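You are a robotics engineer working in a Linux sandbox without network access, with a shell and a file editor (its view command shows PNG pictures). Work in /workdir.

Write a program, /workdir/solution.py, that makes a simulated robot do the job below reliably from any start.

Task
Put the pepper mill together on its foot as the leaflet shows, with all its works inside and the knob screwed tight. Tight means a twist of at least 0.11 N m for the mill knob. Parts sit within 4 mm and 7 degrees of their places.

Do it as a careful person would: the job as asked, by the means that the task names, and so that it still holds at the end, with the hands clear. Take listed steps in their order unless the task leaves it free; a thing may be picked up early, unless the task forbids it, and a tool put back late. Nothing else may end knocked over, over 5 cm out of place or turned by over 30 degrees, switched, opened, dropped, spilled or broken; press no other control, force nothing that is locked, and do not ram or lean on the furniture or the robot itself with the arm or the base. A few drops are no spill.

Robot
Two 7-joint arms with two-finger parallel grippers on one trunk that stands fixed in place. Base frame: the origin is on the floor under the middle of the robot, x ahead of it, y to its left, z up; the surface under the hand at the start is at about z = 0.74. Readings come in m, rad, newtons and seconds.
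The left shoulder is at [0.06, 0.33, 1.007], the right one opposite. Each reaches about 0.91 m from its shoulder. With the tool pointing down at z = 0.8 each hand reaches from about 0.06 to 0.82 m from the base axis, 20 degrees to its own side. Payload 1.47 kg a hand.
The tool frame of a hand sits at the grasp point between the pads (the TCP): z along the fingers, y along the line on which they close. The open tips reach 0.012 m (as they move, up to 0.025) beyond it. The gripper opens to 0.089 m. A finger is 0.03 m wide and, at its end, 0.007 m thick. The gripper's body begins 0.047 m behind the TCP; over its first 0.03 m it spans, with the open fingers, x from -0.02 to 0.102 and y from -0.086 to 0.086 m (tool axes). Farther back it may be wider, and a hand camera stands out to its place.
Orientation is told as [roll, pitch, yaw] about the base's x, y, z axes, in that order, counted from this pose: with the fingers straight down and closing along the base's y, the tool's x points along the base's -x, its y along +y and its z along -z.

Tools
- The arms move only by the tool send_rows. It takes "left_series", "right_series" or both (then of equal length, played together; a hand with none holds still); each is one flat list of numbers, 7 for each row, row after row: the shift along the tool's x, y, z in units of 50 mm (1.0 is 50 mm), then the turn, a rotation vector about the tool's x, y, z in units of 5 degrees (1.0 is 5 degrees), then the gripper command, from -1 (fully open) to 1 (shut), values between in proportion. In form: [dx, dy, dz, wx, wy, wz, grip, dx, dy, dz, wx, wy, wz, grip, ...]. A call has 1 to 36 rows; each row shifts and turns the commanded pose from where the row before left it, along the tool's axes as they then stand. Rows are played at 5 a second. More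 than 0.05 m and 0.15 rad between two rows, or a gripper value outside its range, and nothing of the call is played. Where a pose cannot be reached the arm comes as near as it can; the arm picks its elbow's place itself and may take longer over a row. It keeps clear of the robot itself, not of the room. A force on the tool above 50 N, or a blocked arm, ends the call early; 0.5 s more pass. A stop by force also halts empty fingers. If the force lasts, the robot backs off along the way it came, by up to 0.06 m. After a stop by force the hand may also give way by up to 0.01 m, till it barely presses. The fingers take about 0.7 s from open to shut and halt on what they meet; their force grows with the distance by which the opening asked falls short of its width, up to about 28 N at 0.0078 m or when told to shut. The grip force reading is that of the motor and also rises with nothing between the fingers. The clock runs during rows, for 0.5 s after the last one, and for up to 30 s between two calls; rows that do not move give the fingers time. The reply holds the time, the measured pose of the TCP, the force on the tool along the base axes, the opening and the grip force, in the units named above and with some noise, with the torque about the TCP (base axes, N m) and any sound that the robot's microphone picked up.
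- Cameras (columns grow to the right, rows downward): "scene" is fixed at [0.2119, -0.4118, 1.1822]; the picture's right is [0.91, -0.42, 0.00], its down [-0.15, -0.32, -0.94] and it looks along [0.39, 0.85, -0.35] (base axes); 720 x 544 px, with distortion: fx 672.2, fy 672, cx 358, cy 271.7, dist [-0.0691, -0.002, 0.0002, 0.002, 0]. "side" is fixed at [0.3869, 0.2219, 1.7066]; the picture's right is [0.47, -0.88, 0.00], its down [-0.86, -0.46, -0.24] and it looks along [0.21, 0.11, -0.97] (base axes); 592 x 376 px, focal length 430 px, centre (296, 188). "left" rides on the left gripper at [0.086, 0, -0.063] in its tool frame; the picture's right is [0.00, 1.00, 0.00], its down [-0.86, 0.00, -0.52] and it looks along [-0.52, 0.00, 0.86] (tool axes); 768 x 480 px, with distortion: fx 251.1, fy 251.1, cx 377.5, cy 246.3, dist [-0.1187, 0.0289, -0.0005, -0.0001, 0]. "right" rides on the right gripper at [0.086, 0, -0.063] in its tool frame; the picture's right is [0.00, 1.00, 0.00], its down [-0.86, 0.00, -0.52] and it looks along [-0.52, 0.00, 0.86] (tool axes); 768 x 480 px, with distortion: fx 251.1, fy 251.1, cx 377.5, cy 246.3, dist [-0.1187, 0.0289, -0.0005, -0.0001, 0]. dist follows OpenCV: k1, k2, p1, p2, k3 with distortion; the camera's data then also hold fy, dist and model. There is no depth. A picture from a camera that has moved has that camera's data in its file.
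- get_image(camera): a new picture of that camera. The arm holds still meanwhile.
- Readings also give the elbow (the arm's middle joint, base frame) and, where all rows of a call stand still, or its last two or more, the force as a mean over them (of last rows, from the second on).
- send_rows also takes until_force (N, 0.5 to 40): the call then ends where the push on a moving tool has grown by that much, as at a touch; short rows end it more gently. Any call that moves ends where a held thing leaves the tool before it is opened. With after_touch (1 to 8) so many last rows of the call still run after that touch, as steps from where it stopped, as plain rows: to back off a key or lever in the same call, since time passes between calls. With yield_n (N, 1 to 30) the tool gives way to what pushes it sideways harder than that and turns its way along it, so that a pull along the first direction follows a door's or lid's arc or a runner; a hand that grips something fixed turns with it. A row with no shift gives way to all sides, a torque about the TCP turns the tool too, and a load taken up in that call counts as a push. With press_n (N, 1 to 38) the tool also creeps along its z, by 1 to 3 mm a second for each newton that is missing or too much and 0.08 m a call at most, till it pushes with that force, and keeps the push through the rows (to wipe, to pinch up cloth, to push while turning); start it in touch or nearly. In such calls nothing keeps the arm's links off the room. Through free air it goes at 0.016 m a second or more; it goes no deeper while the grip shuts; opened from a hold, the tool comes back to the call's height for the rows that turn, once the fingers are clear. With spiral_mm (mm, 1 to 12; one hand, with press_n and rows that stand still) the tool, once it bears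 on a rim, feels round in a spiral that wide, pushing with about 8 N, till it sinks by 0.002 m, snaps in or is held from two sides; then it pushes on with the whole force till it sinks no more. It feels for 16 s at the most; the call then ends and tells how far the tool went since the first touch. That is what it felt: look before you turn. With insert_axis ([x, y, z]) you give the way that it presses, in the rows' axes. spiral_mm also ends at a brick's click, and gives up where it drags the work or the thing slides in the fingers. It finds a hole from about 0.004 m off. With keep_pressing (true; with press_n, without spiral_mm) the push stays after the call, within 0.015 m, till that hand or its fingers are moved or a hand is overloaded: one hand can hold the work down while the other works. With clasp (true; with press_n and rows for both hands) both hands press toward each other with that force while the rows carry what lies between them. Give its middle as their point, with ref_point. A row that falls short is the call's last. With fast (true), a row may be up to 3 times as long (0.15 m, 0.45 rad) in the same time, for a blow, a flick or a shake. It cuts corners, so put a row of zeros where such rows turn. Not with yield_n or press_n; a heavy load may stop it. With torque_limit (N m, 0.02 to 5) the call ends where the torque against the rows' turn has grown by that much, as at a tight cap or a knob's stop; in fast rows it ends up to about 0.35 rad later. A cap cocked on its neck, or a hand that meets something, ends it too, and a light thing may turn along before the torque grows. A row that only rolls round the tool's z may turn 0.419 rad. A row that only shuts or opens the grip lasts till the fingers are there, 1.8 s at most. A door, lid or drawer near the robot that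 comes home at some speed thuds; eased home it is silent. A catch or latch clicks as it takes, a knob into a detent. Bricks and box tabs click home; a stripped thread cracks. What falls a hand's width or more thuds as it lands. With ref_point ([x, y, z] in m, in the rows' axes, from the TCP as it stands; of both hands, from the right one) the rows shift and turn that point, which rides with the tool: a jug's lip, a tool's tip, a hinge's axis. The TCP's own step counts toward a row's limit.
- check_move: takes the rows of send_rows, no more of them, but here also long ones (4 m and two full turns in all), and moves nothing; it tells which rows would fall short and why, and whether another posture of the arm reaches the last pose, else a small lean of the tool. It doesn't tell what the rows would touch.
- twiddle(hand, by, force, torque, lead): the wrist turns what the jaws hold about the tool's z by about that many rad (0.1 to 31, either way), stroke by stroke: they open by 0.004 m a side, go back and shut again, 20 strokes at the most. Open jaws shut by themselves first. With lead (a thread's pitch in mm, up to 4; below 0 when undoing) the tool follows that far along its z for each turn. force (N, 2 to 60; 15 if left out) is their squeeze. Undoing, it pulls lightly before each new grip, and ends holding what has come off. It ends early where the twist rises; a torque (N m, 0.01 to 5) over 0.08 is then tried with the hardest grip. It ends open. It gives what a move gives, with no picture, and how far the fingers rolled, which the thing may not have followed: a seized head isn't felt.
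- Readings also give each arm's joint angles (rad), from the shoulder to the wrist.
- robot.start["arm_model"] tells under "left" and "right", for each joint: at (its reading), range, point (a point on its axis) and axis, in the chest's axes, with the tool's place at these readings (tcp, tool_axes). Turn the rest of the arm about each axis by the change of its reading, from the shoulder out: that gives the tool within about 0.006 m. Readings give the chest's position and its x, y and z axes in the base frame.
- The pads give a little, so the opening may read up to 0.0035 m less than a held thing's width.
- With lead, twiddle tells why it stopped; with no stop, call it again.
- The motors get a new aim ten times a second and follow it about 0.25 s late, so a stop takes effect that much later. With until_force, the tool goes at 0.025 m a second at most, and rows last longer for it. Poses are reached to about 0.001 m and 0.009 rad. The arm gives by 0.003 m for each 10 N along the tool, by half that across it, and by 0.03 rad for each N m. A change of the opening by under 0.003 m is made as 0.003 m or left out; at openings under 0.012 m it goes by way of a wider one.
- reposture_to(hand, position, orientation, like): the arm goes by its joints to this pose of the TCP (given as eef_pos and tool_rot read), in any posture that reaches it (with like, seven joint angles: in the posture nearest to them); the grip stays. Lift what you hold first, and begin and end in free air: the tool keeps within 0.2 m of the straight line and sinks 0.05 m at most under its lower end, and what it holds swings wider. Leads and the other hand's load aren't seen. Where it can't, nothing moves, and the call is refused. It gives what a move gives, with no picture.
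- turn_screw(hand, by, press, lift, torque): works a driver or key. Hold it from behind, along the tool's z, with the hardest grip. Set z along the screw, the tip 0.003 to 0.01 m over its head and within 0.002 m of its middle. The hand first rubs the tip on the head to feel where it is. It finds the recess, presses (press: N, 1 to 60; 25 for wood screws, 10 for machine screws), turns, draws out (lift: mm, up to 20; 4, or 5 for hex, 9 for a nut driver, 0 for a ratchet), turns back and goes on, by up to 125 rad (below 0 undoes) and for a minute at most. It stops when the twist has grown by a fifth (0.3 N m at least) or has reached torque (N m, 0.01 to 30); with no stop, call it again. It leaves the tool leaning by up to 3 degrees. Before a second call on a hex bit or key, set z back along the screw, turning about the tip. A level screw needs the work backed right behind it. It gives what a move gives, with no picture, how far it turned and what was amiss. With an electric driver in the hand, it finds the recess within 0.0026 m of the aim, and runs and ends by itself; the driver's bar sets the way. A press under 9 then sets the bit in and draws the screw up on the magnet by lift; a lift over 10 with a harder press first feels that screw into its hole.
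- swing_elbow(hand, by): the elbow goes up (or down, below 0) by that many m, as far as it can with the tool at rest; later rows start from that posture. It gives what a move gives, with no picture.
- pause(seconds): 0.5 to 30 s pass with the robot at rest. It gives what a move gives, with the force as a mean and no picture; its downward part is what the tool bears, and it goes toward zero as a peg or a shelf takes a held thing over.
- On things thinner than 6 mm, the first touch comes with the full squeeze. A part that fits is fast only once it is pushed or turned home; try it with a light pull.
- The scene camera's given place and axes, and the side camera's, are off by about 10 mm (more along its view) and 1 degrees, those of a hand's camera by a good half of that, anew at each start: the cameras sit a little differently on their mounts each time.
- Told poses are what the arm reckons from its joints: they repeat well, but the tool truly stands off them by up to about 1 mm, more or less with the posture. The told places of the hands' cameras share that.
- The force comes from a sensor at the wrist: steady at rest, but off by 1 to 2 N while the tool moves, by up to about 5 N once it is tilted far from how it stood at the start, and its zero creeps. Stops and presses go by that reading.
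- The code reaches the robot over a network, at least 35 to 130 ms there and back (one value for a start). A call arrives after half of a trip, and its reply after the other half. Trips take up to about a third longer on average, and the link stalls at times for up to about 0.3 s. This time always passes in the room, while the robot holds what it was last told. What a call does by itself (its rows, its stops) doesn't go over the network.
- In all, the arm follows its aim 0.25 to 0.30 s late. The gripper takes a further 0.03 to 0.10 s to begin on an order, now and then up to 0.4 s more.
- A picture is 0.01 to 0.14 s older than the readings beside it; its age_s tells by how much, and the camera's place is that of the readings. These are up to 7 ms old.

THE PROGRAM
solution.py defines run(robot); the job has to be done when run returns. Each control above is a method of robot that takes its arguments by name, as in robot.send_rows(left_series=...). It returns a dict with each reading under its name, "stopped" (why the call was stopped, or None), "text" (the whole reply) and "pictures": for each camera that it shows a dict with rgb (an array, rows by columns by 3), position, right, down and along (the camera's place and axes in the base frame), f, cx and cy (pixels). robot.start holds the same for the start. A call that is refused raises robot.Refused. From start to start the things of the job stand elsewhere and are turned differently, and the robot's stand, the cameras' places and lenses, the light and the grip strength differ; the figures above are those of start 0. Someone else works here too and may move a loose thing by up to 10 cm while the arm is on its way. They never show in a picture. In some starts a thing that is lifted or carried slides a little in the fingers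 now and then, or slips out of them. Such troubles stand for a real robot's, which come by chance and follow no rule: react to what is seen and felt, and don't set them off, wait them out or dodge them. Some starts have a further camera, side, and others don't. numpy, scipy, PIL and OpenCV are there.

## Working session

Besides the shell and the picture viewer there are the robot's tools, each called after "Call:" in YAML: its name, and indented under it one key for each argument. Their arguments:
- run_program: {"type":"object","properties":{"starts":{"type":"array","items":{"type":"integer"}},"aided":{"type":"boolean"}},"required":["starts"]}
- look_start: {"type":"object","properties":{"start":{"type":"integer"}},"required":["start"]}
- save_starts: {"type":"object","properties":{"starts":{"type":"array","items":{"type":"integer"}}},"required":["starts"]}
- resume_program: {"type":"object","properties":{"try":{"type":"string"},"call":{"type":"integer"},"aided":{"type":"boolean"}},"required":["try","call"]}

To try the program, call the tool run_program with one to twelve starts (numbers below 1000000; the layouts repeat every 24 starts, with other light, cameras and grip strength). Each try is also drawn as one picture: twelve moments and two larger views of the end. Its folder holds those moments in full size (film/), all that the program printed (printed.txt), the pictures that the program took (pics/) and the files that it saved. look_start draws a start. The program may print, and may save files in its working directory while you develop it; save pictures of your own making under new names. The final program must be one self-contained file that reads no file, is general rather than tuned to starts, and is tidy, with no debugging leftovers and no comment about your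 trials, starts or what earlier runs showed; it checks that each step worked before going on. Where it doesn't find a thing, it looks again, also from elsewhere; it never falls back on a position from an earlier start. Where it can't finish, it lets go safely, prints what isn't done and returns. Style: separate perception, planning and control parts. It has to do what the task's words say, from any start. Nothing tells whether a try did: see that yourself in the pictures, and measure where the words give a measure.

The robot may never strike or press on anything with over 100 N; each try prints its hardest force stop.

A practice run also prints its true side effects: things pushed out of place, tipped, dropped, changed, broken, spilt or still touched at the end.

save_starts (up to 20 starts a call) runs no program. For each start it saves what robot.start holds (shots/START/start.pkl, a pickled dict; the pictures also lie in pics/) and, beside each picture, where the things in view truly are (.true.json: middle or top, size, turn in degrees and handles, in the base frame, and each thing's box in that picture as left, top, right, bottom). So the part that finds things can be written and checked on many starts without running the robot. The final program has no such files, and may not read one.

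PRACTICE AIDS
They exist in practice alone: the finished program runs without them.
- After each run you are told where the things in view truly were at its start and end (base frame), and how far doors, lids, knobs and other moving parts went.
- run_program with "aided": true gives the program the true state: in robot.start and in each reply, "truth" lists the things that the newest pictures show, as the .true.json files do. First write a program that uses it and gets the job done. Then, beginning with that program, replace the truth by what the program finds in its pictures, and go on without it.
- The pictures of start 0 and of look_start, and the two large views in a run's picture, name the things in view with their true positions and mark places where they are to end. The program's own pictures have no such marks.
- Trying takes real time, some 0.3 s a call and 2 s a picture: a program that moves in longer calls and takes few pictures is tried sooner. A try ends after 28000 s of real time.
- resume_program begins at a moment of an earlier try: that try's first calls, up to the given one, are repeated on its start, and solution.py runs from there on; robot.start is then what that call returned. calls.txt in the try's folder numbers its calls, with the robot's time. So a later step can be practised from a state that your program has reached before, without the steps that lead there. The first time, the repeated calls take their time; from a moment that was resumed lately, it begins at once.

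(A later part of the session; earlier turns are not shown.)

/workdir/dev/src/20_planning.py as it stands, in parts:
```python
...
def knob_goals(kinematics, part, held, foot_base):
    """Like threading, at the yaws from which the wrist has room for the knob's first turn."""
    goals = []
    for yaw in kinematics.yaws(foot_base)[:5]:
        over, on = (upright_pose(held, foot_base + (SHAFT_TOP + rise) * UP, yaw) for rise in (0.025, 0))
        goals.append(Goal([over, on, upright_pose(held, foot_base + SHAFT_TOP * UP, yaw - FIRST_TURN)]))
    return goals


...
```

```bash
cd /workdir; cat dev/src/40_job.py
```

```text
# ======================================================================================
# The job
# ======================================================================================

# Where each hand waits, with the joint angles of a posture that leaves the arm room on all sides.
HAND_HOME = np.array([0.45, 0.45, 1.06, 0, -30 * DEG]), (-0.3, -0.25, 0, 2.05, 0, 1.35, 2.3)
HELPER_HOME = np.array([0.36, -0.56, 1.05, 0, -75 * DEG]), (-0.65, -0.35, 0, 2.15, 0, 1.35, -2.5)
# Poses from which the camera sees the whole bench, and further ones for when something does not show well.
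SURVEY = np.array([(0.64, 0.48, 1, 0, -30), (0.62, 0.42, 1, 25, -90), (0.63, 0.05, 1, 0, -70),
                   (0.62, 0.05, 1, -20, -160), (0.63, 0.28, 1, -20, -180), (0.61, 0.50, 1, -20, -200),
                   (0.62, 0.18, 1, 15, -270)]) * [1, 1, 1, DEG, DEG]
SURVEYS = (SURVEY, SURVEY[::-1] + [0.05, 0.1, 0, 0, 15 * DEG], SURVEY + [-0.06, -0.1, 0, 0, -20 * DEG])
TRIES_PER_PART = 7


class Job:
    """The steps of the job. Each checks its outcome and raises Trouble if that is not as it should be."""

    def __init__(self, robot):
        self.hand, self.helper = Arm(robot, 'left'), Arm(robot, 'right')
        self.scene, self.room = Scene(), None
        self.part, self.load = None, None  # what the hand holds, and its body in the tool's frame
        self.mishaps = []  # poses of the hand at which a step went wrong
        self.helper_way = []  # how the right hand has come to the foot

    # ---- Looking and getting about ----

    def look(self):
        return self.hand.look(self.scene.setting)

    def held(self):
        """The held part's body in the room."""
        return self.load.carried(self.hand.pose[:3], self.hand.axes)

    def planner(self, arm):
        return Planner(arm.kinematics, self.room)

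    def plan(self, goals, work=(), gap=None, without=()):
        """The left hand's best plan for one of the goals; those that went wrong before cost more."""
        for goal, pose in itertools.product(goals, self.mishaps):
            goal.cost += (np.abs(goal.poses[0] - pose) < [0.04, 0.04, 1, 10 * DEG, 25 * DEG]).all()
        return self.planner(self.hand).plan(
            self.hand.aim, self.hand.joints, goals, self.scene.others(*work, *without),
            [self.scene.bodies[part] for part in work], gap or self.hand.gap, self.load)

    def lift(self):
        """Raises the hand a little; at the mill, until it and its load are off the shaft."""
        hand, way = self.hand, 0.03
        lowest = self.held().lowest if self.part else hand.pose[2] - 0.03
        if FOOT in self.scene.bodies and np.hypot(*(hand.pose[:2] - self.scene.foot_base[:2])) < 0.04:
            way = max(way, self.scene.foot_base[2] + SHAFT_TOP + 0.015 - lowest)
        hand.move(shifted(hand.aim, up=way), step=0.01)

    def fly(self, pose):
        """Goes to a pose over everything on the bench, or as near to it as the arm reaches."""
        hand = self.hand
        if self.part:
            pose = shifted(pose, up=max(np.linalg.norm(self.load.base) + self.load.shape.radius - 0.06, 0))
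        corners = [np.r_[hand.aim[:2], pose[2], hand.aim[3:]]] if hand.aim[2] < pose[2] - 0.03 else []
        hand.move(*self.hand.kinematics.within_reach(dense([hand.aim, *corners, pose], step=0.025)[1:]), step=0.03)

    def look_around(self, pose):
        self.fly(pose)
        view = self.look()
        if self.part:
            view.disregard(self.held())
        return view

    def inspect(self, part):
        """Looks at a part from close by and from all sides, to tell how it lies."""
        views = []
        for goals in viewing_goals(self.hand.kinematics, self.scene.bodies[part])[::-1]:
            plan = self.plan(goals)
            if plan:
                self.hand.travel(plan.route)
                views.append(self.look())
        if views:
            self.scene.settle(part, views)

    def survey(self):
        """Finds all parts and what else stands on the bench, looking from more places while one is in doubt."""
        scene, views = self.scene, []
        for poses in SURVEYS:
            views += [self.look_around(pose) for pose in poses]
            if scene.find_all(views, self.part) and scene.next_part:
                break
        if FOOT not in (*scene.bodies, self.part):
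            raise Trouble('the foot is not to be found')
        self.room = Room(scene.setting.bench, *bench_relief(views, scene.others()), earlier=self.room)
        if not self.part and scene.next_part in scene.bodies and scene.on_shaft(scene.next_part):
            self.inspect(scene.next_part)

    def start_afresh(self):
        """Brings both hands from wherever they are to their places over the bench."""
        hand = self.hand
        if hand.command == 1:
            hand.open_to(0)
            if not (self.part and hand.holds(self.part.grip_width)):
                self.let_go()
        self.release_foot()
        if hand.pose[2] < SURVEY[0, 2]:
            self.lift()
            self.fly(np.r_[hand.aim[:2], HAND_HOME[0][2], hand.aim[3:]])
        self.helper.reposture(*HELPER_HOME)
        hand.reposture(*HAND_HOME)

    # ---- Taking and setting down ----

    def grasp_plan(self, part, leans, without=()):
        body = self.scene.bodies[part]
        goals = (grasp_goals(self.hand.kinematics, part, body, leans) if body.upright
                 else righting_goals(self.hand.kinematics, part, body))
        return self.plan(goals, [part], part.grip_width + JAW_ROOM, without)

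    def take(self, part, plan):
        """Grasps and lifts a part, measuring it twice more on the way down."""
        hand, scene, (over, grasp) = self.hand, self.scene, plan.goal.poses
        scene.bodies[part] = plan.goal.detail
        hand.open_to(part.grip_width + JAW_ROOM)
        hand.travel(plan.route)
        views = [self.look()]
        grasp = grasp_pose(part, scene.locate(part, views), *grasp[3:])
        scene.unsure.add(part)
        hand.move(np.r_[grasp[:2], over[2], grasp[3:]])
        if hand.feel(shifted(grasp, up=0.01), force=8, step=5 * MM):
            raise Trouble(f'the hand met something on its way down to the {part.name}')
        body = scene.locate(part, [*views, self.look()])
        if hand.feel(grasp_pose(part, body, *grasp[3:]), force=8, step=3 * MM):
            hand.move(shifted(hand.aim, up=1.5 * MM))
        hand.open_to(0)
        if not hand.holds(part.grip_width):
            raise Trouble(f'what is between the fingers is not as wide as the {part.name}')
        self.part, self.load = part, scene.pick_up(part, self.look())
        self.lift()

    def let_go(self):
        self.hand.open_to(self.hand.gap + JAW_ROOM)
        self.part, self.load = None, None

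    def set_down(self, spots):
        """Stands the held part on one of the spots, feeling for the bench."""
        hand, part = self.hand, self.part
        plan = self.plan(setting_down_goals(self.hand.kinematics, self.load, hand.gap, spots))
        if not plan:
            raise Trouble(f'there is no place to put the {part.name} down')
        hand.travel(plan.route)
        _, down, away = plan.goal.poses
        if not hand.feel(shifted(down, up=8 * MM), force=4, step=5 * MM):
            hand.feel(shifted(down, up=-4 * MM), force=3, step=MM)
        self.scene.bodies[part] = standing(part.shape, plan.goal.detail, self.scene.setting.bench)
        self.let_go()
        hand.move(away)

    def set_aside(self, away_from):
        self.set_down(resting_places(self.planner(self.hand), self.part, self.scene.others(), away_from))

    def fetch(self, part):
        """Takes a part the way it is needed, first standing it up or making room if that is not possible."""
        for _ in range(6):
            if part not in self.scene.bodies:
                raise Trouble(f'the {part.name} is not to be found')
            if part in self.scene.unsure and not self.scene.on_shaft(part):
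                self.inspect(part)
            plan = self.scene.bodies[part].upright and self.grasp_plan(part, part.leans)
            if plan:
                self.take(part, plan)
                return
            self.make_way(part, self.scene.bodies[part])
        raise Trouble(f'the hand cannot get at the {part.name}')

    def movers(self, part):
        """The parts to move so as to get at one: itself, a neighbour that is in the way alone, or one of several."""
        bodies = self.scene.bodies
        if part is not FOOT or not bodies[part].upright:
            yield part
        near = sorted((other for other in bodies if other not in (part, FOOT)),
                      key=lambda other: np.linalg.norm(bodies[other].middle - bodies[part].middle))[:5]
        if self.grasp_plan(part, ANY_LEAN, without=near):
            yield from (other for other in near if self.grasp_plan(part, ANY_LEAN, without=[other]))
            yield from near

    def make_way(self, part, old):
        """Stands a part, or failing that one of its neighbours, away from where the old body is."""
        for mover in self.movers(part):
            plan = self.grasp_plan(mover, ANY_LEAN)
            if plan:
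                self.take(mover, plan)
                self.set_aside(old)
                if not plan.goal.detail.upright:
                    self.survey()
                return
        raise Trouble(f'the hand cannot get at the {part.name}')

    def site_mill(self):
        """Stands the bare foot where both hands can work at it, first clearing that place if need be."""
        hand, scene = self.hand, self.scene
        for _ in PARTS:
            foot, loose = scene.bodies[FOOT], {part: scene.bodies[part] for part in PARTS[1:] if part in scene.bodies}
            sites = mill_sites(self.planner(hand), self.planner(self.helper), hand.aim, hand.joints, foot, loose)
            if not len(sites) or np.array_equal(sites[0], foot.base):
                return
            crowding = [part for part, body in loose.items() if crowds(body, sites[0])]
            if not crowding:
                self.fetch(FOOT)
                self.set_down([site for site in sites if not any(crowds(body, site) for body in scene.others())])
                return
            self.make_way(crowding[0], on_mill(FOOT.shape, sites[0]))

    # ---- Putting parts on the shaft ----

    def underside(self):
        """How high the held part's underside is over the foot's."""
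        return self.held().base[2] - self.scene.foot_base[2]

    def look_past_load(self):
        """Measures the mill, and how the held part sits in the fingers."""
        view = self.look()
        self.scene.locate(FOOT, [view], [self.held()])
        self.load = self.scene.locate_held(view, self.load)

    def bring_over_shaft(self, goals):
        """Centres the held part over the shaft by sight, and returns the hand's yaw."""
        plan = self.plan(goals(self.hand.kinematics, self.part, self.load, self.scene.foot_base), [FOOT])
        if not plan:
            raise Trouble(f'the {self.part.name} cannot be brought over the shaft')
        self.hand.travel(plan.route)
        self.look_past_load()
        yaw = plan.goal.poses[0][4]
        self.hand.move(upright_pose(self.load, self.scene.foot_base + (SHAFT_TOP + 0.02) * UP, yaw))
        return yaw

    def sink(self, goal):
        """Lowers the held part until it bears on something, slowly wherever it may."""
        hand, top = self.hand, max([35 * MM] + [part.seat + part.shape.height for part in self.scene.fitted])
        for height, step in ((SHAFT_TOP - 14 * MM, 0.6 * MM), (top + 7 * MM, 3 * MM), (goal, 0.6 * MM)):
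            way = self.underside() - max(height, goal)
            if way > MM and hand.feel(shifted(hand.aim, up=-way), force=2.5 if step < MM else 5, step=step):
                return

    def lower_to_seat(self, yaw):
        """Threads the held part down the shaft; where it catches, stirs it and tries a little to the side."""
        hand, part, height = self.hand, self.part, SHAFT_TOP + 7 * MM
        for offset in PROBES:
            hand.move(upright_pose(self.load, self.scene.foot_base + offset + height * UP, yaw), step=5 * MM)
            for _ in range(4):
                self.sink(part.seat - 6 * MM)
                height = self.underside()
                if height > part.seat + 3.5 * MM:
                    hand.stir()
                if not part.seat + 3.5 * MM < self.underside() < height - 2 * MM:
                    break
            self.look_past_load()
            if np.hypot(*(self.held().base - self.scene.foot_base)[:2]) > 7 * MM:
                raise Trouble(f'the {part.name} is not on the shaft')
            if self.underside() < part.seat + part.slack:
                return
            height = self.underside() + 3 * MM
            hand.move(shifted(hand.aim, up=3 * MM))
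        raise Trouble(f'the {part.name} does not go down to its seat')

    def start_knob(self, yaw):
        """Sets the knob on the shaft and gives it a first turn, until the mill's weight hangs on it."""
        hand = self.hand
        for offset in PROBES[[0, 1, 3, 5]]:
            hand.move(upright_pose(self.load, self.scene.foot_base + offset + (SHAFT_TOP + 7 * MM) * UP, yaw))
            unloaded = hand.force[2]
            hand.feel(shifted(hand.aim, up=-0.014), force=3, step=MM)
            base = self.load.carried(hand.aim[:3], hand.aim_axes).base
            for angles in np.split(np.linspace(yaw, yaw - FIRST_TURN, 41)[1:], 4):
                hand.press([np.r_[upright_pose(self.load, base, angle)[:2], hand.aim[2:4], angle] for angle in angles])
                if self.held().base[2] < base[2] - 4 * MM:
                    raise Trouble('the knob has slid off the shaft')
            hand.move(shifted(hand.aim, up=3 * MM), step=MM)
            if hand.force[2] < unloaded - 1.5:
                hand.move(shifted(hand.aim, up=-2.5 * MM), step=MM)
                return
            hand.move(shifted(hand.aim, up=4 * MM))
            self.look_past_load()
        raise Trouble('the knob does not take the thread')

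    def fit(self, part):
        """Puts a part on the mill and sees that it stays there."""
        self.fetch(part)
        if part is KNOB:
            self.start_knob(self.bring_over_shaft(knob_goals))
        else:
            self.lower_to_seat(self.bring_over_shaft(threading_goals))
        self.let_go()
        self.hand.move(withdrawn(self.hand.aim))
        self.scene.confirm_seat(part, self.look())

    # ---- Tightening ----

    def hold_foot(self):
        """Takes the foot with the right hand, so that the mill does not turn with its knob."""
        helper, goals = self.helper, holding_goals(self.helper.kinematics, self.scene.foot_base)
        plan = self.planner(helper).plan(
            helper.aim, helper.joints, goals, self.scene.others(FOOT), [self.scene.bodies[FOOT]], WIDEST_GAP)
        if not plan:
            raise Trouble('the right hand cannot reach the foot')
        self.helper_way = [helper.aim, *plan.route, *dense(plan.goal.poses, step=0.01)[1:]]
        helper.open_to(WIDEST_GAP)
        helper.travel(plan.route)
        for pose in plan.goal.poses[1:]:
            if helper.feel(pose, force=6, step=5 * MM):
                raise Trouble('the right hand met something on its way to the foot')
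        helper.open_to(0)
        if not helper.holds(2 * FOOT.shape.radius):
            raise Trouble('the right hand has missed the foot')

    def release_foot(self):
        """Takes the right hand back the way it came."""
        helper, way, self.helper_way = self.helper, self.helper_way, []
        if way:
            helper.open_to(WIDEST_GAP)
            helper.move(*way[np.linalg.norm(np.array(way) - helper.aim, axis=1).argmin()::-1], step=0.03)

    def screw_home(self):
        """Runs the knob down, turns on with the hardest grip, and checks that it then stands the test twist.

        The first stop alone proves too little, because the chatter of the jaws on the knob counts as twist.
        """
        if any(self.hand.twiddle(31, TEST_TWIST) for _ in range(4)):
            for _ in range(3):
                self.hand.twiddle(8, MOST_TWIST, squeeze=60)
            if any(self.hand.twiddle(2, TEST_TWIST) for _ in range(3)):
                return
        raise Trouble('the knob does not get tight')

    def tighten_knob(self):
        hand, scene, planned = self.hand, self.scene, self.scene.foot_base
        plan = self.plan(tightening_goals(self.hand.kinematics, planned), [FOOT], KNOB.grip_width + JAW_ROOM)
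        if not plan:
            raise Trouble('the hand cannot get at the knob')
        hand.open_to(KNOB.grip_width + JAW_ROOM)
        hand.travel(plan.route)
        scene.locate(FOOT, [self.look()])
        self.hold_foot()
        scene.locate(FOOT, [self.look()])
        over, grasp = (shifted(pose, scene.foot_base - planned) for pose in plan.goal.poses)
        hand.move(over)
        if hand.feel(grasp, force=6, step=5 * MM):
            raise Trouble('the hand met something on its way down to the knob')
        self.screw_home()
        hand.open_to(KNOB.grip_width + JAW_ROOM)
        hand.move(withdrawn(hand.aim))
        self.release_foot()
        scene.confirm_knob(self.look())

    # ---- The whole ----

    def work(self):
        """Does all that is still to do, from whatever state the hands and the bench are in."""
        self.start_afresh()
        self.survey()
        if self.part:
            self.set_aside(self.held())
            self.survey()
        if not self.scene.fitted:
            self.site_mill()
        for part in PARTS[1 + len(self.scene.fitted):]:
            self.fit(part)
        self.tighten_knob()

    def give_up(self):
        """Lowers what the hand holds onto whatever is under it, and takes both hands away."""
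        hand = self.hand
        if self.part:
            down = shifted(hand.aim, up=self.scene.setting.bench - self.held().lowest)
            hand.follow(dense([hand.aim, down], 5 * MM)[1:], until_force=4)
            self.let_go()
        self.start_afresh()


def run(robot):
    """Does the job; after each setback, looks at everything anew and goes on from there."""
    job, tries = Job(robot), Counter()
    while tries[len(job.scene.fitted)] < TRIES_PER_PART:
        try:
            job.work()
            return
        except (Trouble, robot.Refused) as trouble:
            print(f'Setback: {trouble}.')
            tries[len(job.scene.fitted)] += 1
            job.mishaps.append(job.hand.aim)
    with suppress(Trouble, robot.Refused):
        job.give_up()
    left = [f'the {part.name} is not fitted' for part in PARTS[1 + len(job.scene.fitted):]]
    print('Not done: ' + ', '.join([*left, 'the knob is not tight']) + '.')
```

```bash
cd /workdir; cat dev/src/30_control.py; cat dev/mock.py; cat dev/build.sh; cat dev/sum.sh
```

```text
# ======================================================================================
# Control
# ======================================================================================

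class Arm:
    """One arm with its gripper and its camera.

    Its places are counted as its camera counts them, so that it meets what it has seen. Rows go on
    from the pose last commanded, the aim, which the measured pose follows to within a millimetre.
    """

    def __init__(self, robot, side):
        self.robot, self.side, self.kinematics = robot, side, Kinematics(robot.start, side)
        self.pose, self.offset = np.zeros(5), np.zeros(3)
        self.read(robot.start, trust=1)
        self.command = 1 - 2 * min(self.gap, WIDEST_GAP) / WIDEST_GAP

    def read(self, reply, trust=0.0):
        """Takes in a reply's readings, and draws the aim towards the measured pose by the given share."""
        def reading(name):
            return np.array(reply[f'{self.side}_{name}'], float)

        self.joints, self.gap = reading('joint angles'), float(reading('finger_gap'))
        self.force = reading('mean force' if f'{self.side}_mean force' in reply else 'contact_force')
        self.torque = reading('wrist_torque')
        self.axes = Rotation.from_euler('xyz', reading('tool_rot')).as_matrix() @ TOOL_DOWN
        yaw = np.arctan2(-self.axes[0, 1], self.axes[1, 1])
        lean = np.arctan2(self.axes[:, 2] @ heading(yaw), -self.axes[2, 2])
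        self.pose = np.r_[reading('eef_pos') + self.offset, lean, self.pose[4] + wrapped(yaw - self.pose[4])]
        if trust == 1:
            self.aim, self.aim_axes = self.pose.copy(), self.axes
        else:
            self.aim = self.aim + trust * (self.pose - self.aim)
            self.aim_axes = turn(trust * Rotation.from_matrix(self.axes @ self.aim_axes.T).as_rotvec()) @ self.aim_axes

    def play(self, poses, **options):
        """One call with a row for each pose; returns why it stopped early, if it did."""
        poses = np.vstack([self.aim, poses, poses[-1], poses[-1]])
        axes = np.concatenate([self.aim_axes[None], tool_axes(poses[1:])])
        steps = np.einsum('nji,nj->ni', axes[:-1], np.diff(poses[:, :3], axis=0))
        turns = Rotation.from_matrix(axes[:-1].transpose(0, 2, 1) @ axes[1:]).as_rotvec()
        rows = np.c_[steps / 0.05, turns / (5 * DEG), np.full(len(steps), self.command)]
        reply = self.robot.send_rows(**{f'{self.side}_series': rows.ravel().tolist()}, **options)
        stop = reply['stopped'] or next((line for line in reply['text'].splitlines()
                                         if 'out of reach' in line or 'leant on' in line), None)
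        self.pose[4] = (poses[0, 4] + poses[-1, 4]) / 2
        self.aim, self.aim_axes = poses[-1], axes[-1]
        self.read(reply, trust=1 if stop or 'press_n' in options else 0.25)
        if stop and 'left the tool' in stop:
            raise Trouble(f'what the {self.side} hand held has slipped out of it')
        if stop and np.ptp(poses[:, [0, 1, 3, 4]], axis=0).max() < 2 * MM:
            # A move straight up or down keeps its line, although the arm gives a little.
            self.aim, self.aim_axes = np.r_[poses[-1, :2], self.pose[2], poses[-1, 3:]], axes[-1]
        return stop

    def follow(self, poses, **options):
        """Plays poses in as many calls as they need; returns why it stopped early, if it did."""
        for first in range(0, len(poses), 34):
            stop = self.play(poses[first:first + 34], **options)
            if stop:
                return stop
        return None

    def travel(self, poses):
        """Follows poses through free air."""
        stop = self.follow(poses)
        if stop:
            raise Trouble(f'the {self.side} hand did not get where it should: {stop}')

    def move(self, *waypoints, step=0.02):
        self.travel(dense([self.aim, *waypoints], step)[1:])

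    def feel(self, goal, force, step):
        """Goes straight towards a pose until it meets something; tells whether it did."""
        stop = self.follow(dense([self.aim, goal], step)[1:], until_force=force)
        if stop and 'as much as was asked' not in stop:
            raise Trouble(f'the {self.side} hand was stopped: {stop}')
        return bool(stop)

    def press(self, poses):
        """Follows poses while pressing lightly downwards."""
        self.play(poses, press_n=2.5, insert_axis=(-UP @ self.aim_axes).tolist())

    def stir(self):
        """Rubs what the hand holds in a small spiral on what it bears on, so that it drops in where it fits."""
        share = np.sqrt(np.arange(1, 32) / 31)
        spiral = np.vstack([share[:, None] * heading(5 * np.pi * share), [(-0.6, 0, 0), (-0.3, 0, 0), (0, 0, 0)]])
        self.press([shifted(self.aim, 3.2 * MM * point) for point in spiral])

    def open_to(self, gap):
        self.command = float(np.clip(1 - 2 * gap / WIDEST_GAP, -1, 1))
        self.read(self.robot.send_rows(**{f'{self.side}_series': [0.0] * 6 + [self.command]}))

    def holds(self, width):
        """Whether the jaws are shut on something of about that width."""
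        return self.command == 1 and 0.8 * width - MM < self.gap < 1.15 * width + 2 * MM

    def reposture(self, pose, joints):
        """Goes to a pose in the posture nearest to the given joint angles."""
        orientation = Rotation.from_matrix(tool_axes(pose) @ TOOL_DOWN).as_euler('xyz')
        try:
            reply = self.robot.reposture_to(hand=self.side, position=(pose[:3] - self.offset).tolist(),
                                            orientation=orientation.tolist(), like=list(joints))
        except self.robot.Refused:
            self.move(pose)
            return
        self.pose[4] = pose[4]
        self.read(reply, trust=1)
        if reply['stopped']:
            raise Trouble(f'the {self.side} arm did not change its posture: {reply["stopped"]}')

    def twiddle(self, angle, torque, squeeze=15):
        """Screws on what is between the jaws by up to an angle, and tells whether it met the torque."""
        reply = self.robot.twiddle(hand=self.side, by=angle, lead=THREAD_PITCH / MM, force=squeeze, torque=torque)
        self.pose[4] += reply[f'{self.side}_joint angles'][6] - self.joints[6]
        self.read(reply, trust=1)
        self.command = 1 - 2 * self.gap / WIDEST_GAP
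        return 'torque asked for' in (reply['stopped'] or '')

    def look(self, setting):
        """Takes a picture, and counts the hand's place from where the camera says it is."""
        picture = self.robot.get_image(camera=self.side)['pictures'][self.side]
        change = np.r_[picture['position'] - self.axes @ CAMERA_PLACE - self.pose[:3], 0, 0]
        self.offset, self.pose, self.aim = self.offset + change[:3], self.pose + change, self.aim + change
        return View(picture, setting, self.pose[:3].copy(), self.axes, self.gap)
"""mock.py a b : planning-only runs of the job on random layouts"""
import sys; sys.path.insert(0,'/workdir/dev')
from ld import *
import os
load_src()
W=pickle.load(open('/workdir/dev/world13.pkl','rb'))
class Rb:
    class Refused(Exception): pass
def play(s,poses,**o):
    poses=np.array(poses); tr,e,_=s.kinematics.follow(s.joints,np.vstack([poses,poses[-1:]])[None]); s.joints=tr[0,-1]; s.aim=poses[-1].copy(); s.pose=s.aim.copy(); s.axes=s.aim_axes=tool_axes(s.aim)
def reposture(s,pose,joints):
    s.joints=np.array(joints,float); play(s,np.tile(pose,(20,1)))
def open_to(s,gap): s.command=float(np.clip(1-2*gap/WIDEST_GAP,-1,1)); s.gap=gap
Arm.play,Arm.reposture,Arm.open_to,Arm.holds,Arm.twiddle=play,reposture,open_to,lambda s,w:True,lambda s,*a,**k:True
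Job.look=lambda s:None; Job.look_past_load=lambda s:None; Job.look_around=lambda s,p:s.fly(p)
Scene.settle=lambda *a:None; Scene.locate=lambda s,p,*a:s.bodies[p]; Scene.confirm_knob=lambda *a:None; Scene.confirm_seat=lambda s,p,v:s.add_to_mill(p)
Scene.find_all=lambda *a:True
def pick_up(s,p,v): J.hand.gap=p.grip_width; LOG.append(p.name.split()[-1]); return s.bodies.pop(p).in_tool(J.hand.pose[:3],J.hand.axes)
Scene.pick_up=pick_up
Job.lower_to_seat=lambda s,yaw:s.hand.move(upright_pose(s.load,s.scene.foot_base+s.part.seat*UP,yaw))
Job.start_knob=lambda s,yaw:s.hand.move(upright_pose(s.load,s.scene.foot_base+SHAFT_TOP*UP,yaw-FIRST_TURN))
oldplan=Planner.plan
def plan(s,*a,**k):
    r=oldplan(s,*a,**k)
    if not r and os.environ.get('WHY') and J.part is KNOB:
        pose,joints,goals=a[:3]; np.set_printoptions(precision=2,suppress=True,linewidth=200); print('from',pose,joints)
        for yaw in s.kinematics.bearing(J.scene.foot_base)-np.arange(-25,75,10)*DEG:
            g=[upright_pose(J.load,J.scene.foot_base+SHAFT_TOP*UP+0.025*UP,y) for y in (yaw,yaw-FIRST_TURN)]
            route=list(s.routes(pose,g[0]))[3]; tr,ease,_=s.kinematics.follow(joints,np.concatenate([route,dense(g)])[None])
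            print(round((s.kinematics.bearing(J.scene.foot_base)-yaw)/DEG),round(ease.min(),2),ease.argmin()-len(route),tr[0,len(route)],tr[0,-1])
    if r: COST.append((round(float(r.cost),1),s.kinematics.mirror))
    return r
Planner.plan=plan
oi=Job.__init__
def init(s,r):
    global J; oi(s,r); J=s; s.scene.bodies=dict(B); s.scene.setting.bench=bench
    if os.environ.get("UNSURE"): s.scene.unsure=set(PARTS[1:])
Job.__init__=init
def layout(rng,room):
    B={}
    for p in rng.permutation(PARTS):
        for _ in range(999):
            xy=np.array([rng.uniform(0.51,0.83),rng.uniform(-0.03,0.59),0]); b=standing(p.shape,xy,bench)
            if np.hypot(xy[0]-0.06,xy[1]-0.33)<0.83 and room.gaps(room.fixed,np.array([[*xy[:2],bench+0.01,p.shape.radius]]))[0]>0.035+0.03*(p is FOOT) and all(np.hypot(*(o.middle-b.middle)[:2])>o.spread+b.spread+0.034 for o in B.values()): break
        B[p]=b
    return B
for seed in (range(int(sys.argv[1]),int(sys.argv[2])) if len(sys.argv)==3 else map(int,sys.argv[1].split(','))):
    rng=np.random.default_rng(seed); s=SURV[seed%12]; bench,top,H,mid=W[s]; bench_relief=lambda *a:(top,H)
    robot=Rb(); robot.start=pickle.load(open(f'/workdir/runs/013_start{s}/calls.pkl','rb'))[2]
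    B=layout(rng,Room(bench,top,H)) if seed>=12 else {p:Body(p.shape,mid[p.name]) for p in PARTS}
    LOG,COST,t=[],[],time.time(); run(robot); extra=Counter(LOG)-Counter(p.name.split()[-1] for p in PARTS[1:])
    print(seed,'site',J.scene.foot_base[:2] if FOOT in J.scene.bodies else None,'hold',[c for c,m in COST if m<0],'worst',max(c for c,m in COST if m>0),dict(extra),'%.0fs'%(time.time()-t),flush=True)
cd /workdir
python3 - <<'P'
import glob
open('solution.py', 'w').write('\n\n\n'.join(open(f).read().strip('\n') for f in sorted(glob.glob('dev/src/*.py'))) + '\n')
P
[ "$1" = final ] || cat dev/rec.py >> solution.py; python3 -c "import solution"
#!/bin/sh
# sum.sh RUN... : short story of a try
for r in "$@"; do echo "== $r"
grep -v "plan\|locate\|load \[\|felt\|standing\|held truth" /workdir/runs/$r/out.txt | sed 's/sunk to seat/S/; s/ at \[.*//; s/pressed.*/P/; s/onshaft [a-z ]*/O /; s/the twist at the wrist rose to the torque asked for//; s/array//g; s/  */ /g; s/(.[a-z ]*., ([^)]*), 0, \[[^]]*\], 0),* *//g; s/, None, None//g; s/truth None None//; s/missing \[\] //' | cut -c1-260 | awk '{if ($2=="take"||$2=="TROUBLE"||$2=="survey") printf "\n%s", $1; $1=""; printf "%s", $0}'; echo; done
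```

```bash
cd /workdir; sed -i 's/for yaw in kinematics.yaws(foot_base)\[:5\]:/for yaw in kinematics.yaws(foot_base)[:9]:/' dev/src/20_planning.py; grep -n "\[:9\]" dev/src/20_planning.py; sh dev/build.sh final; (UNSURE=1 python3 dev/mock.py 1,2,3,4,5 > /tmp/m1.txt 2>&1 &) ; UNSURE=1 python3 dev/mock.py 10,20,21,22,23; sleep 20; cat /tmp/m1.txt
```

```text
436:    for yaw in kinematics.yaws(foot_base)[:9]:
10 site [0.52 0.14] hold [1.5] worst 4.4 {'foot': 1} 27s
20 site [0.51 0.17] hold [1.3] worst 2.5 {} 28s
21 site [0.53 0.22] hold [1.5] worst 6.3 {'foot': 1} 30s
22 site [0.52 0.24] hold [2.0] worst 4.0 {'foot': 1} 34s
23 site [0.53 0.18] hold [1.3] worst 5.8 {'foot': 1} 34s
Setback: the knob cannot be brought over the shaft.
1 site [0.52 0.24] hold [1.5] worst 3.9 {'foot': 1, 'guide': 1, 'knob': 1} 32s
2 site [0.52 0.2 ] hold [1.4] worst 4.5 {'foot': 1} 28s
3 site [0.53 0.27] hold [1.7] worst 6.1 {'foot': 1, 'burr': 1, 'knob': 1} 38s
4 site [0.53 0.27] hold [1.7] worst 3.1 {'foot': 1} 36s
5 site [0.52 0.24] hold [1.5] worst 3.7 {'foot': 1} 33s
```

```bash
cd /workdir; cat dev/src/00_head.py dev/src/05_parts.py; cat dev/rec.py
```

```text
"""Puts a pepper mill together on its foot and screws the knob tight.

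The left hand looks, fetches the parts and threads them on the shaft. The right hand holds the foot
while the knob is turned. Lengths are in metres and angles in radians, in the base frame.

A pose is (x, y, z, lean, yaw) of a TCP whose jaws close level. With a lean of 0 the fingers point
down; above 0 they point along the yaw with the camera underneath, below 0 against it with the
camera on top. The yaw is never wrapped, because the wrist cannot turn for ever.
"""
import itertools
from collections import Counter
from contextlib import suppress
from dataclasses import dataclass, replace
from functools import cached_property

import cv2
import numpy as np
from scipy import ndimage
from scipy.optimize import least_squares, linear_sum_assignment
from scipy.spatial.transform import Rotation

MM = 1e-3
DEG = np.pi / 180
UP = np.array([0.0, 0.0, 1.0])
TOOL_DOWN = np.diag([-1.0, 1.0, -1.0])
WIDEST_GAP = 0.0888
FINGER_HALF_WIDTH = 0.015
CAMERA_PLACE = np.array([0.0862, 0.0, -0.0632])
BENCH_SPAN = ((0.35, 1.05), (-0.4, 0.9))
CELL = 6 * MM


class Trouble(Exception):
    """A step did not work out."""


# ======================================================================================
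# Geometry
# ======================================================================================

def unit(vectors):
    return vectors / np.maximum(np.linalg.norm(vectors, axis=-1, keepdims=True), 1e-12)


def turn(rotation_vector):
    return Rotation.from_rotvec(rotation_vector).as_matrix()


def wrapped(angle):
    return (angle + np.pi) % (2 * np.pi) - np.pi


def heading(yaw):
    """The level direction of a yaw."""
    return np.stack([np.cos(yaw), np.sin(yaw), np.zeros_like(yaw)], -1)


def tool_axes(poses):
    """The tool's x, y and z as the columns of a matrix, for one pose or many."""
    lean, ahead = poses[..., 3:4], heading(poses[..., 4])
    return np.stack([-np.cos(lean) * ahead - np.sin(lean) * UP, heading(poses[..., 4] + np.pi / 2),
                     np.sin(lean) * ahead - np.cos(lean) * UP], -1)


def pose_placing(tool_point, point, lean, yaw):
    """The pose that brings a point of the tool to a point of the room."""
    pose = np.array([0.0, 0.0, 0.0, lean, yaw])
    pose[:3] = point - tool_axes(pose) @ tool_point
    return pose


def shifted(pose, shift=(0.0, 0.0, 0.0), up=0.0, back=0.0):
    """A pose moved without turning; back is level and towards the camera's side of the hand."""
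    return pose + np.r_[np.asarray(shift) + up * UP - back * heading(pose[4]), 0.0, 0.0]


def fingertip(gap):
    """How far the fingers reach beyond the TCP at an opening; they swing on a parallel linkage."""
    return np.sqrt(0.055 ** 2 - (gap / 2 - 0.0089) ** 2) - 0.030


class Lathe:
    """A turned shape: closed (radius, height) profiles, each listed counter-clockwise.

    Corners that are sharper than the crease angle show as lines on it.
    """

    def __init__(self, *profiles, crease=60 * DEG):
        self.crease, self.profiles = crease, [np.asarray(profile, float) for profile in profiles]
        self.start = np.vstack(self.profiles)
        self.end = np.vstack([np.roll(profile, -1, 0) for profile in self.profiles])
        before = np.vstack([np.roll(profile, 1, 0) for profile in self.profiles])
        self.normal = unit((self.end - self.start)[:, ::-1] * [1, -1])
        self.normal_before = unit((self.start - before)[:, ::-1] * [1, -1])
        self.radius, self.height = self.start.max(0)

    @cached_property
    def surface(self):
        """Points spread evenly over the surface, and their normals."""
        index = np.arange(600)
        area = np.linalg.norm(self.end - self.start, axis=1) * (self.start + self.end)[:, 0]
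        segment = np.searchsorted(np.cumsum(area) / area.sum(), (index + 0.5) / len(index))
        share, outward = (0.15 + 0.7 * (index * 0.7549 % 1))[:, None], heading(index * 2.39996)
        place = self.start[segment] * (1 - share) + self.end[segment] * share
        return [pair[:, :1] * outward + pair[:, 1:] * UP for pair in (place, self.normal[segment])]

    def contour(self, eye, spacing):
        """Points and tangents of the outlines and creases that face an eye, in the shape's frame."""
        far, bearing = np.hypot(*eye[:2]), np.arctan2(eye[1], eye[0])
        points, tangents = [np.zeros((0, 3))], [np.zeros((0, 3))]
        for start, end, normal, before in zip(self.start, self.end, self.normal, self.normal_before):
            if start[0] > 0:
                count = int(np.clip(2 * np.pi * start[0] / spacing, 16, 96))
                angles = (np.arange(count) + 0.5) * 2 * np.pi / count
                sight = np.stack([far * np.cos(angles) - start[0], np.full(count, eye[2] - start[1])], 1)
                front, front_before = sight @ normal > 0, sight @ before > 0
                angles = angles[(front != front_before) | (front & (normal @ before < np.cos(self.crease)))] + bearing
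                points.append(start[0] * heading(angles) + start[1] * UP)
                tangents.append(heading(angles + np.pi / 2))
            grazing = normal @ start - normal[1] * eye[2]
            if start[0] + end[0] > 0 and abs(grazing) < abs(normal[0]) * far:
                count = max(1, round(np.linalg.norm(end - start) / spacing))
                line = start + (end - start) * ((np.arange(count) + 0.5) / count)[:, None]
                for angle in bearing + np.array([-1, 1]) * np.arccos(grazing / (normal[0] * far)):
                    plane = np.array([heading(angle), UP])
                    points.append(line @ plane)
                    tangents.append(np.tile(unit(end - start) @ plane, (count, 1)))
        return np.vstack(points), np.vstack(tangents)

    def hits(self, points, ways, skip):
        """How far each ray goes, beyond skip, until it meets the shape; inf for a miss."""
        (outward, upward), level = self.normal.T, (self.normal * self.start).sum(1)
        (x, y, z), (dx, dy, dz) = points.T[:, :, None], ways.T[:, :, None]
        rest, fall, span = level - upward * z, -upward * dz, self.end - self.start
        a = outward ** 2 * (dx * dx + dy * dy) - fall ** 2
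        b = outward ** 2 * (x * dx + y * dy) - rest * fall
        c = outward ** 2 * (x * x + y * y) - rest ** 2
        nearest = np.full(a.shape, np.inf)
        with np.errstate(all='ignore'):
            root = np.where(outward == 0, 0, np.sqrt(b * b - a * c))
            for length in ((-b - root) / a, (-b + root) / a):
                radius = np.hypot(x + length * dx, y + length * dy) - self.start[:, 0]
                height = z + length * dz - self.start[:, 1]
                share = (radius * span[:, 0] + height * span[:, 1]) / (span ** 2).sum(1)
                met = (np.abs(share - 0.5) <= 0.5) & (np.abs(radius * outward + height * upward) < 1e-6)
                nearest = np.where(met & (length > skip) & (length < nearest), length, nearest)
        return nearest.min(1)


class Body:
    """A turned shape somewhere in the room, given by its middle and the direction of its axis."""

    def __init__(self, shape, middle, axis=UP):
        self.shape, self.middle, self.axis = shape, np.array(middle, float), unit(np.array(axis, float))
        self.base = self.middle - self.axis * shape.height / 2
        across = unit(np.cross(np.eye(3)[np.argmin(np.abs(self.axis))], self.axis))
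        self.axes = np.stack([across, np.cross(self.axis, across), self.axis], 1)

    @property
    def tilt(self):
        return np.arccos(np.clip(self.axis[2], -1, 1))

    @property
    def upright(self):
        return self.tilt < 15 * DEG

    @property
    def lying(self):
        return bool(15 * DEG <= self.tilt < 165 * DEG)

    @property
    def lowest(self):
        return self.base[2] + (self.shape.start @ [-np.sin(self.tilt), self.axis[2]]).min()

    @property
    def highest(self):
        return 2 * self.middle[2] - self.lowest

    @property
    def bulk(self):
        """The point that most of it lies around."""
        return self.base + self.axis * self.shape.surface[0][:, 2].mean()

    @property
    def spread(self):
        """How far it reaches out from its middle, seen from above."""
        return np.hypot(self.shape.radius, self.lying * self.shape.height / 2)

    def overlaps(self, other):
        return np.hypot(*(self.middle - other.middle)[:2]) < max(self.shape.radius, other.shape.radius)

    def shifted(self, shift):
        return Body(self.shape, self.middle + shift, self.axis)

    def resting(self, bench):
        return self.shifted((bench - self.lowest) * UP)

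    def moved(self, twist):
        """Shifted by the first three numbers and turned about its middle by the last three."""
        return Body(self.shape, self.middle + twist[:3], turn(twist[3:]) @ self.axis)

    def carried(self, tcp, tool):
        """In the room, for a body given in the tool's frame."""
        return Body(self.shape, tcp + tool @ self.middle, tool @ self.axis)

    def in_tool(self, tcp, tool):
        return Body(self.shape, (self.middle - tcp) @ tool, self.axis @ tool)

    def hides(self, points, eye):
        """Which of the points an eye cannot see because of it."""
        sight = eye - points
        length, ways = np.linalg.norm(sight, axis=1), unit(sight)
        hidden = (np.linalg.norm(np.cross(self.middle - points, ways), axis=1)
                  < np.hypot(self.shape.radius, self.shape.height / 2))
        hidden[hidden] = self.shape.hits((points[hidden] - self.base) @ self.axes, ways[hidden] @ self.axes,
                                         skip=1.5 * MM) < length[hidden]
        return hidden


# ======================================================================================
# The mill's parts
# ======================================================================================

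@dataclass(frozen=True, eq=False)
class Part:
    name: str
    shape: Lathe
    colour: tuple  # logarithm of its red, green and blue over the bench's
    seat: float  # height of its underside over the bench in the finished mill
    grip_height: float  # where the fingers end, over its underside
    grip_width: float
    leans: tuple  # of the hand, such that it keeps clear of the shaft down to the seat
    reversible: bool = False
    slack: float = 5.2 * MM  # measured lower than this over its seat, it is past every ledge that it can catch on
    girth: float = None  # where along its axis it is taken when it has fallen, if not in the middle
    ribbed: Lathe = None  # its shape with the lines that tell which way it lies, where the outline does not


def profile(*corners, **options):
    return Lathe(np.array(corners) * MM, **options)


def ring(bore, outside, height):
    return profile((bore, 0), (outside, 0), (outside, height), (bore, height))


SLANT = 38 * DEG
COIL = profile((4.2, 0), (6.5, 0), (6.7, 4), (6.5, 8), (6.7, 12), (6.5, 16), (4.2, 16), crease=3 * DEG)
FOOT = Part('foot', profile((0, 0), (27.2, 0), (28.8, 3), (29, 9), (25, 17), (26.5, 23), (27.2, 30), (17, 30), (17, 20),
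                            (10, 20), (7, 34), (2.7, 34), (2.7, 175), (0, 175)),
            (-0.42, -0.65, -0.70), 0, 135 * MM, 5.5 * MM, (SLANT,), girth=55 * MM)
STACK = (
    Part('ring burr', ring(11.7, 15.7, 18), (-0.50, -0.52, -0.48), 20 * MM, 11 * MM, 31.8 * MM, (SLANT,), True),
    Part('spring', ring(4.2, 6.2, 16), (-0.06, -0.11, -0.04), 34 * MM, 6 * MM, 13.7 * MM, (SLANT,), True, ribbed=COIL),
    Part('shaft guide', ring(3.3, 15.3, 9), (0.58, 0.50, 0.54), 50 * MM, 1.5 * MM, 30.7 * MM, (SLANT,), True),
    Part('maple band', ring(16.5, 28.1, 12), (0.45, 0.29, 0.16), 30 * MM, 2 * MM, 56.2 * MM, (SLANT,), True),
    Part('barrel', profile((16.3, 0), (26.9, 0), (27.5, 4), (25.4, 10.6), (21.7, 22.6), (20.2, 36), (20.6, 50),
                           (23.5, 63.6), (23.9, 70), (16.3, 70)),
         (-0.14, -0.55, -0.78), 42 * MM, 45 * MM, 47.4 * MM, (SLANT,)),
    Part('collar', profile((8.7, 0), (14.7, 0), (14.7, 6), (25.4, 6), (25.4, 14.5), (24.3, 16), (8.7, 16),
                           crease=30 * DEG),
         (0.19, -0.56, -0.68), 106 * MM, 7.5 * MM, 50.3 * MM, (SLANT,), slack=3.8 * MM, girth=11 * MM),
    Part('drive disc', ring(4, 13.55, 8), (-0.74, -0.79, -0.69), 122 * MM, 1.5 * MM, 28.1 * MM, (0, SLANT), True),
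    Part('head', profile((15, 0), (21.5, 0), (27, 8), (28.2, 18), (25.8, 27.5), (21.4, 33.2), (12, 38), (3.5, 38),
                         (3.5, 9), (15, 9)),
         (-0.28, -0.57, -0.68), 122 * MM, 6 * MM, 56.2 * MM, (0, SLANT)),
    Part('brass spacer', ring(3.4, 9.7, 8), (0.22, 0.02, -0.45), 160 * MM, 1.5 * MM, 20 * MM, (0, SLANT), True),
)
KNOB = Part('knob', profile((4.5, 0), (8.2, 0), (8.2, 5), (10.9, 5), (10.9, 15.5), (7.9, 19.1), (0, 19.5), (0, 10),
                            (3.2, 10), (3.2, 1.5), crease=45 * DEG),
            (0.04, 0.01, 0.04), 168 * MM, 4 * MM, 21.8 * MM, (0,), slack=10 * MM)
PARTS = (FOOT, *STACK, KNOB)
SHAFT_TOP = FOOT.shape.height
THREAD_PITCH = 1 * MM
TEST_TWIST, MOST_TWIST = 0.13, 0.3  # N m; 0.11 count as tight


def mill_shape(parts):
    """The foot with these parts on their seats."""
    return Lathe(*(part.shape.profiles[0] + [0, part.seat] for part in (FOOT, *parts)))


def on_mill(shape, foot_base, height=0.0):
    """An upright body on the mill's axis, with its underside at a height over the foot's."""
    return Body(shape, foot_base + (height + shape.height / 2) * UP)


# ---- development recorder (not part of the final program) ----
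import pickle as _pickle, time as _time, traceback as _tb
_out = None
np.set_printoptions(precision=1, suppress=True, linewidth=170)
def note(*a):
    global _out
    if _out is None: _out = open('out.txt', 'w')
    print(f'[{REC.n}]', *[round(float(x), 2) if isinstance(x, (float, np.floating)) else x for x in a], file=_out, flush=True)
class _Recorder:
    def __init__(s, robot):
        s._robot = robot; s.start = robot.start; s.Refused = robot.Refused; s._f = open('calls.pkl', 'wb'); s.n = 0
        s._dump('start', {}, robot.start)
    def _dump(s, name, kw, r):
        if isinstance(r, dict):
            r = dict(r)
            if r.get('pictures'): r['pictures'] = {c: {k: v for k, v in p.items() if k != 'rgb'} for c, p in r['pictures'].items()}
        _pickle.dump((name, kw, r), s._f); s._f.flush()
    def __getattr__(s, name):
        fn = getattr(s._robot, name)
        def call(**kw):
            s.n += 1
            try: r = fn(**kw)
            except s.Refused as e:
                s._dump(name, kw, 'REFUSED ' + str(e)); raise
            s._dump(name, kw, r); s.last = r
            return r
        return call
def _P(p): return np.r_[p[:3] * 1e3, p[3:] / DEG]
def _spy(owner, name, before=None, after=None):
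    old = owner[name] if isinstance(owner, dict) else getattr(owner, name)
    def new(*a, **k):
        state = before(*a, **k) if before else None
        r = old(*a, **k)
        if after: after(r, state, *a, **k)
        return r
    owner.__setitem__(name, new) if isinstance(owner, dict) else setattr(owner, name, new)
_last = {}
_spy(globals(), 'align', after=lambda r, st, *a, **k: _last.update(like=r[1]))
_spy(Scene, 'locate', lambda s, part, *a, **k: s.bodies[part].middle,
     lambda r, old, s, part, *a, **k: note('  locate', part.name, r.middle[:2] * 1e3, 'by', (r.middle - old) * 1e3, 'like', _last['like']))
_spy(Planner, 'plan', after=lambda r, st, s, *a, **k: note('  plan', r and (round(float(r.cost), 1), _P(r.goal.poses[0]), len(r.route))))
_spy(Arm, 'feel', after=lambda r, st, s, goal, *a, **k: r and k.get('force', 9) > 2.5 and note('  felt', s.side, _P(s.pose), 'short', (s.pose[2] - goal[2]) * 1e3, 'F', s.force))
_spy(Arm, 'twiddle', after=lambda r, st, s, *a, **k: note('  twiddle', a, r, REC.last['stopped'], REC.last['fingers rolled'], s.pose[:3] * 1e3, [(t['name'][5:], t['yaw']) for t in REC.last.get('truth') or [] if t['name'] in ('mill knob', 'mill foot')], [l for l in REC.last['text'].split(chr(10)) if 'sound' in l or 'heard' in l]))
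_spy(Job, 'take', lambda s, part, *a: note('take', part.name), lambda r, st, s, *a: note('  load', s.load.middle * 1e3, 'gap', s.hand.gap * 1e3))
_spy(Job, 'sink', after=lambda r, st, s, *a: note('  sunk to seat +', (s.underside() - s.part.seat) * 1e3, 'at', s.load.carried(s.hand.pose[:3], s.hand.axes).base[:2] * 1e3))
_spy(Arm, 'press', after=lambda r, st, s, *a: note('  pressed', _P(s.pose), s.force))
def _truth(v, st, job):
    T = {t['name'].replace('mill ', ''): t for t in REC.last.get('truth') or []}
    if job.part and job.part.name in T:
        t = T[job.part.name]; b = job.load.carried(v.tcp, v.tool)
        note('  held truth-belief (tool)', (np.array(t['centre']) + job.hand.offset - b.middle) @ v.tool * 1e3, 'tilt', t.get('tilt'), 'gap', job.hand.gap * 1e3)
_spy(Job, 'look', after=_truth)
_spy(globals(), 'find_on_shaft', after=lambda r, st, v, part, mill: note('  onshaft', part.name, (r[0].base[2] - mill.base[2] - part.seat) * 1e3, r[1]))
_spy(globals(), 'find_standing', after=lambda r, st, v, *a: len(v) > 1 and note('  standing', ' '.join(f'{p.name[-4:]}:{l:.2f}' for p, (b, l) in r.items())))
def _T(): return {t['name'].replace('mill ', ''): t for t in REC.last.get('truth') or []}
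def _found(r, st, s, views, held=None):
    T = _T()
    note('survey', len(views), r, 'fitted', len(s.fitted), 'missing', [p.name for p in PARTS if p not in (*s.bodies, *s.fitted, held)],
         [(p.name, np.round(b.middle * 1e3), round(b.tilt / DEG), T.get(p.name, {}).get('centre'), T.get(p.name, {}).get('tilt')) for p, b in s.bodies.items() if p in s.unsure and p is not FOOT or not b.upright])
_spy(globals(), 'find_lie', after=lambda r, st, v, p, point, reach, o: reach == 6 * MM and note('  LIE', p.name, len(v), np.round(r[0].middle * 1e3), round(r[0].tilt / DEG), r[1], 'truth', _T().get(p.name, {}).get('centre'), _T().get(p.name, {}).get('tilt')))
_spy(Scene, 'find_all', after=_found)
_spy(Job, 'set_down', lambda s, *a: note('set_down', s.part.name))
_spy(Trouble, '__init__', lambda s, *a: note('TROUBLE', *a))
_run = run
def run(robot):
    global REC
    REC = _Recorder(robot); t = _time.process_time()
    try: _run(REC)
    except Exception:
        note(_tb.format_exc()); print('CRASH', _tb.format_exc()[-300:])
    note('cpu', _time.process_time() - t, 'calls', REC.n)
```

```bash
cd /workdir; UNSURE=1 WHY=1 python3 dev/mock.py 1 2; awk 'length>120' solution.py | wc -l; python3 -m pyflakes solution.py 2>&1 | head; wc -l solution.py
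```

```text
from [ 0.72  0.32  0.8   0.   -4.12] [-0.57  1.88  2.14  1.26 -2.08  1.98 -0.49]
-25 -99.92 -1 [ 0.23  2.06  3.05  2.04 -3.05  3.02  3.05] [-0.49  1.96  2.54  1.9  -1.79  2.58 -0.44]
-15 -77.75 -1 [ 0.21  2.06  3.05  2.03 -3.05  3.02  3.05] [-0.5   1.96  2.53  1.9  -1.78  2.57 -0.61]
-5 -54.31 -1 [ 0.2   2.06  3.05  2.03 -3.05  3.01  3.05] [-0.51  1.95  2.52  1.9  -1.77  2.56 -0.78]
5 -34.76 0 [ 0.18  2.06  3.05  2.03 -3.05  3.01  3.05] [-0.52  1.94  2.51  1.9  -1.76  2.55 -0.95]
15 -28.64 0 [ 0.12  2.06  3.05  2.02 -2.89  3.    3.05] [-0.54  1.93  2.49  1.89 -1.74  2.53 -1.12]
25 -26.99 -3 [ 0.04  2.06  3.05  2.01 -2.66  2.97  3.05] [-0.56  1.92  2.47  1.89 -1.72  2.51 -1.29]
35 -26.49 -2 [-0.08  2.06  2.95  1.97 -2.38  2.91  3.05] [-0.58  1.9   2.45  1.89 -1.7   2.49 -1.46]
45 -14.04 -2 [-0.25  2.06  2.79  1.93 -2.09  2.79  3.05] [-0.6   1.88  2.42  1.89 -1.68  2.46 -1.63]
55 -0.03 -1 [-0.36  2.04  2.69  1.91 -1.95  2.71  2.99] [-0.62  1.87  2.4   1.89 -1.66  2.44 -1.81]
65 -0.02 -1 [-0.38  2.03  2.66  1.91 -1.92  2.69  2.83] [-0.62  1.86  2.4   1.89 -1.65  2.43 -1.98]
Setback: the knob cannot be brought over the shaft.
1 site [0.52 0.24] hold [1.5] worst 3.9 {'foot': 1, 'guide': 1, 'knob': 1} 33s
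0
python3.13: No module named pyflakes
1790 solution.py
```

```bash
cd /workdir; cp solution.py /tmp/sol_final2.py; sh dev/build.sh; ls runs | tail -5
```

```text
040_start131
040_start141
040_start143
040_start208
040_start209
```

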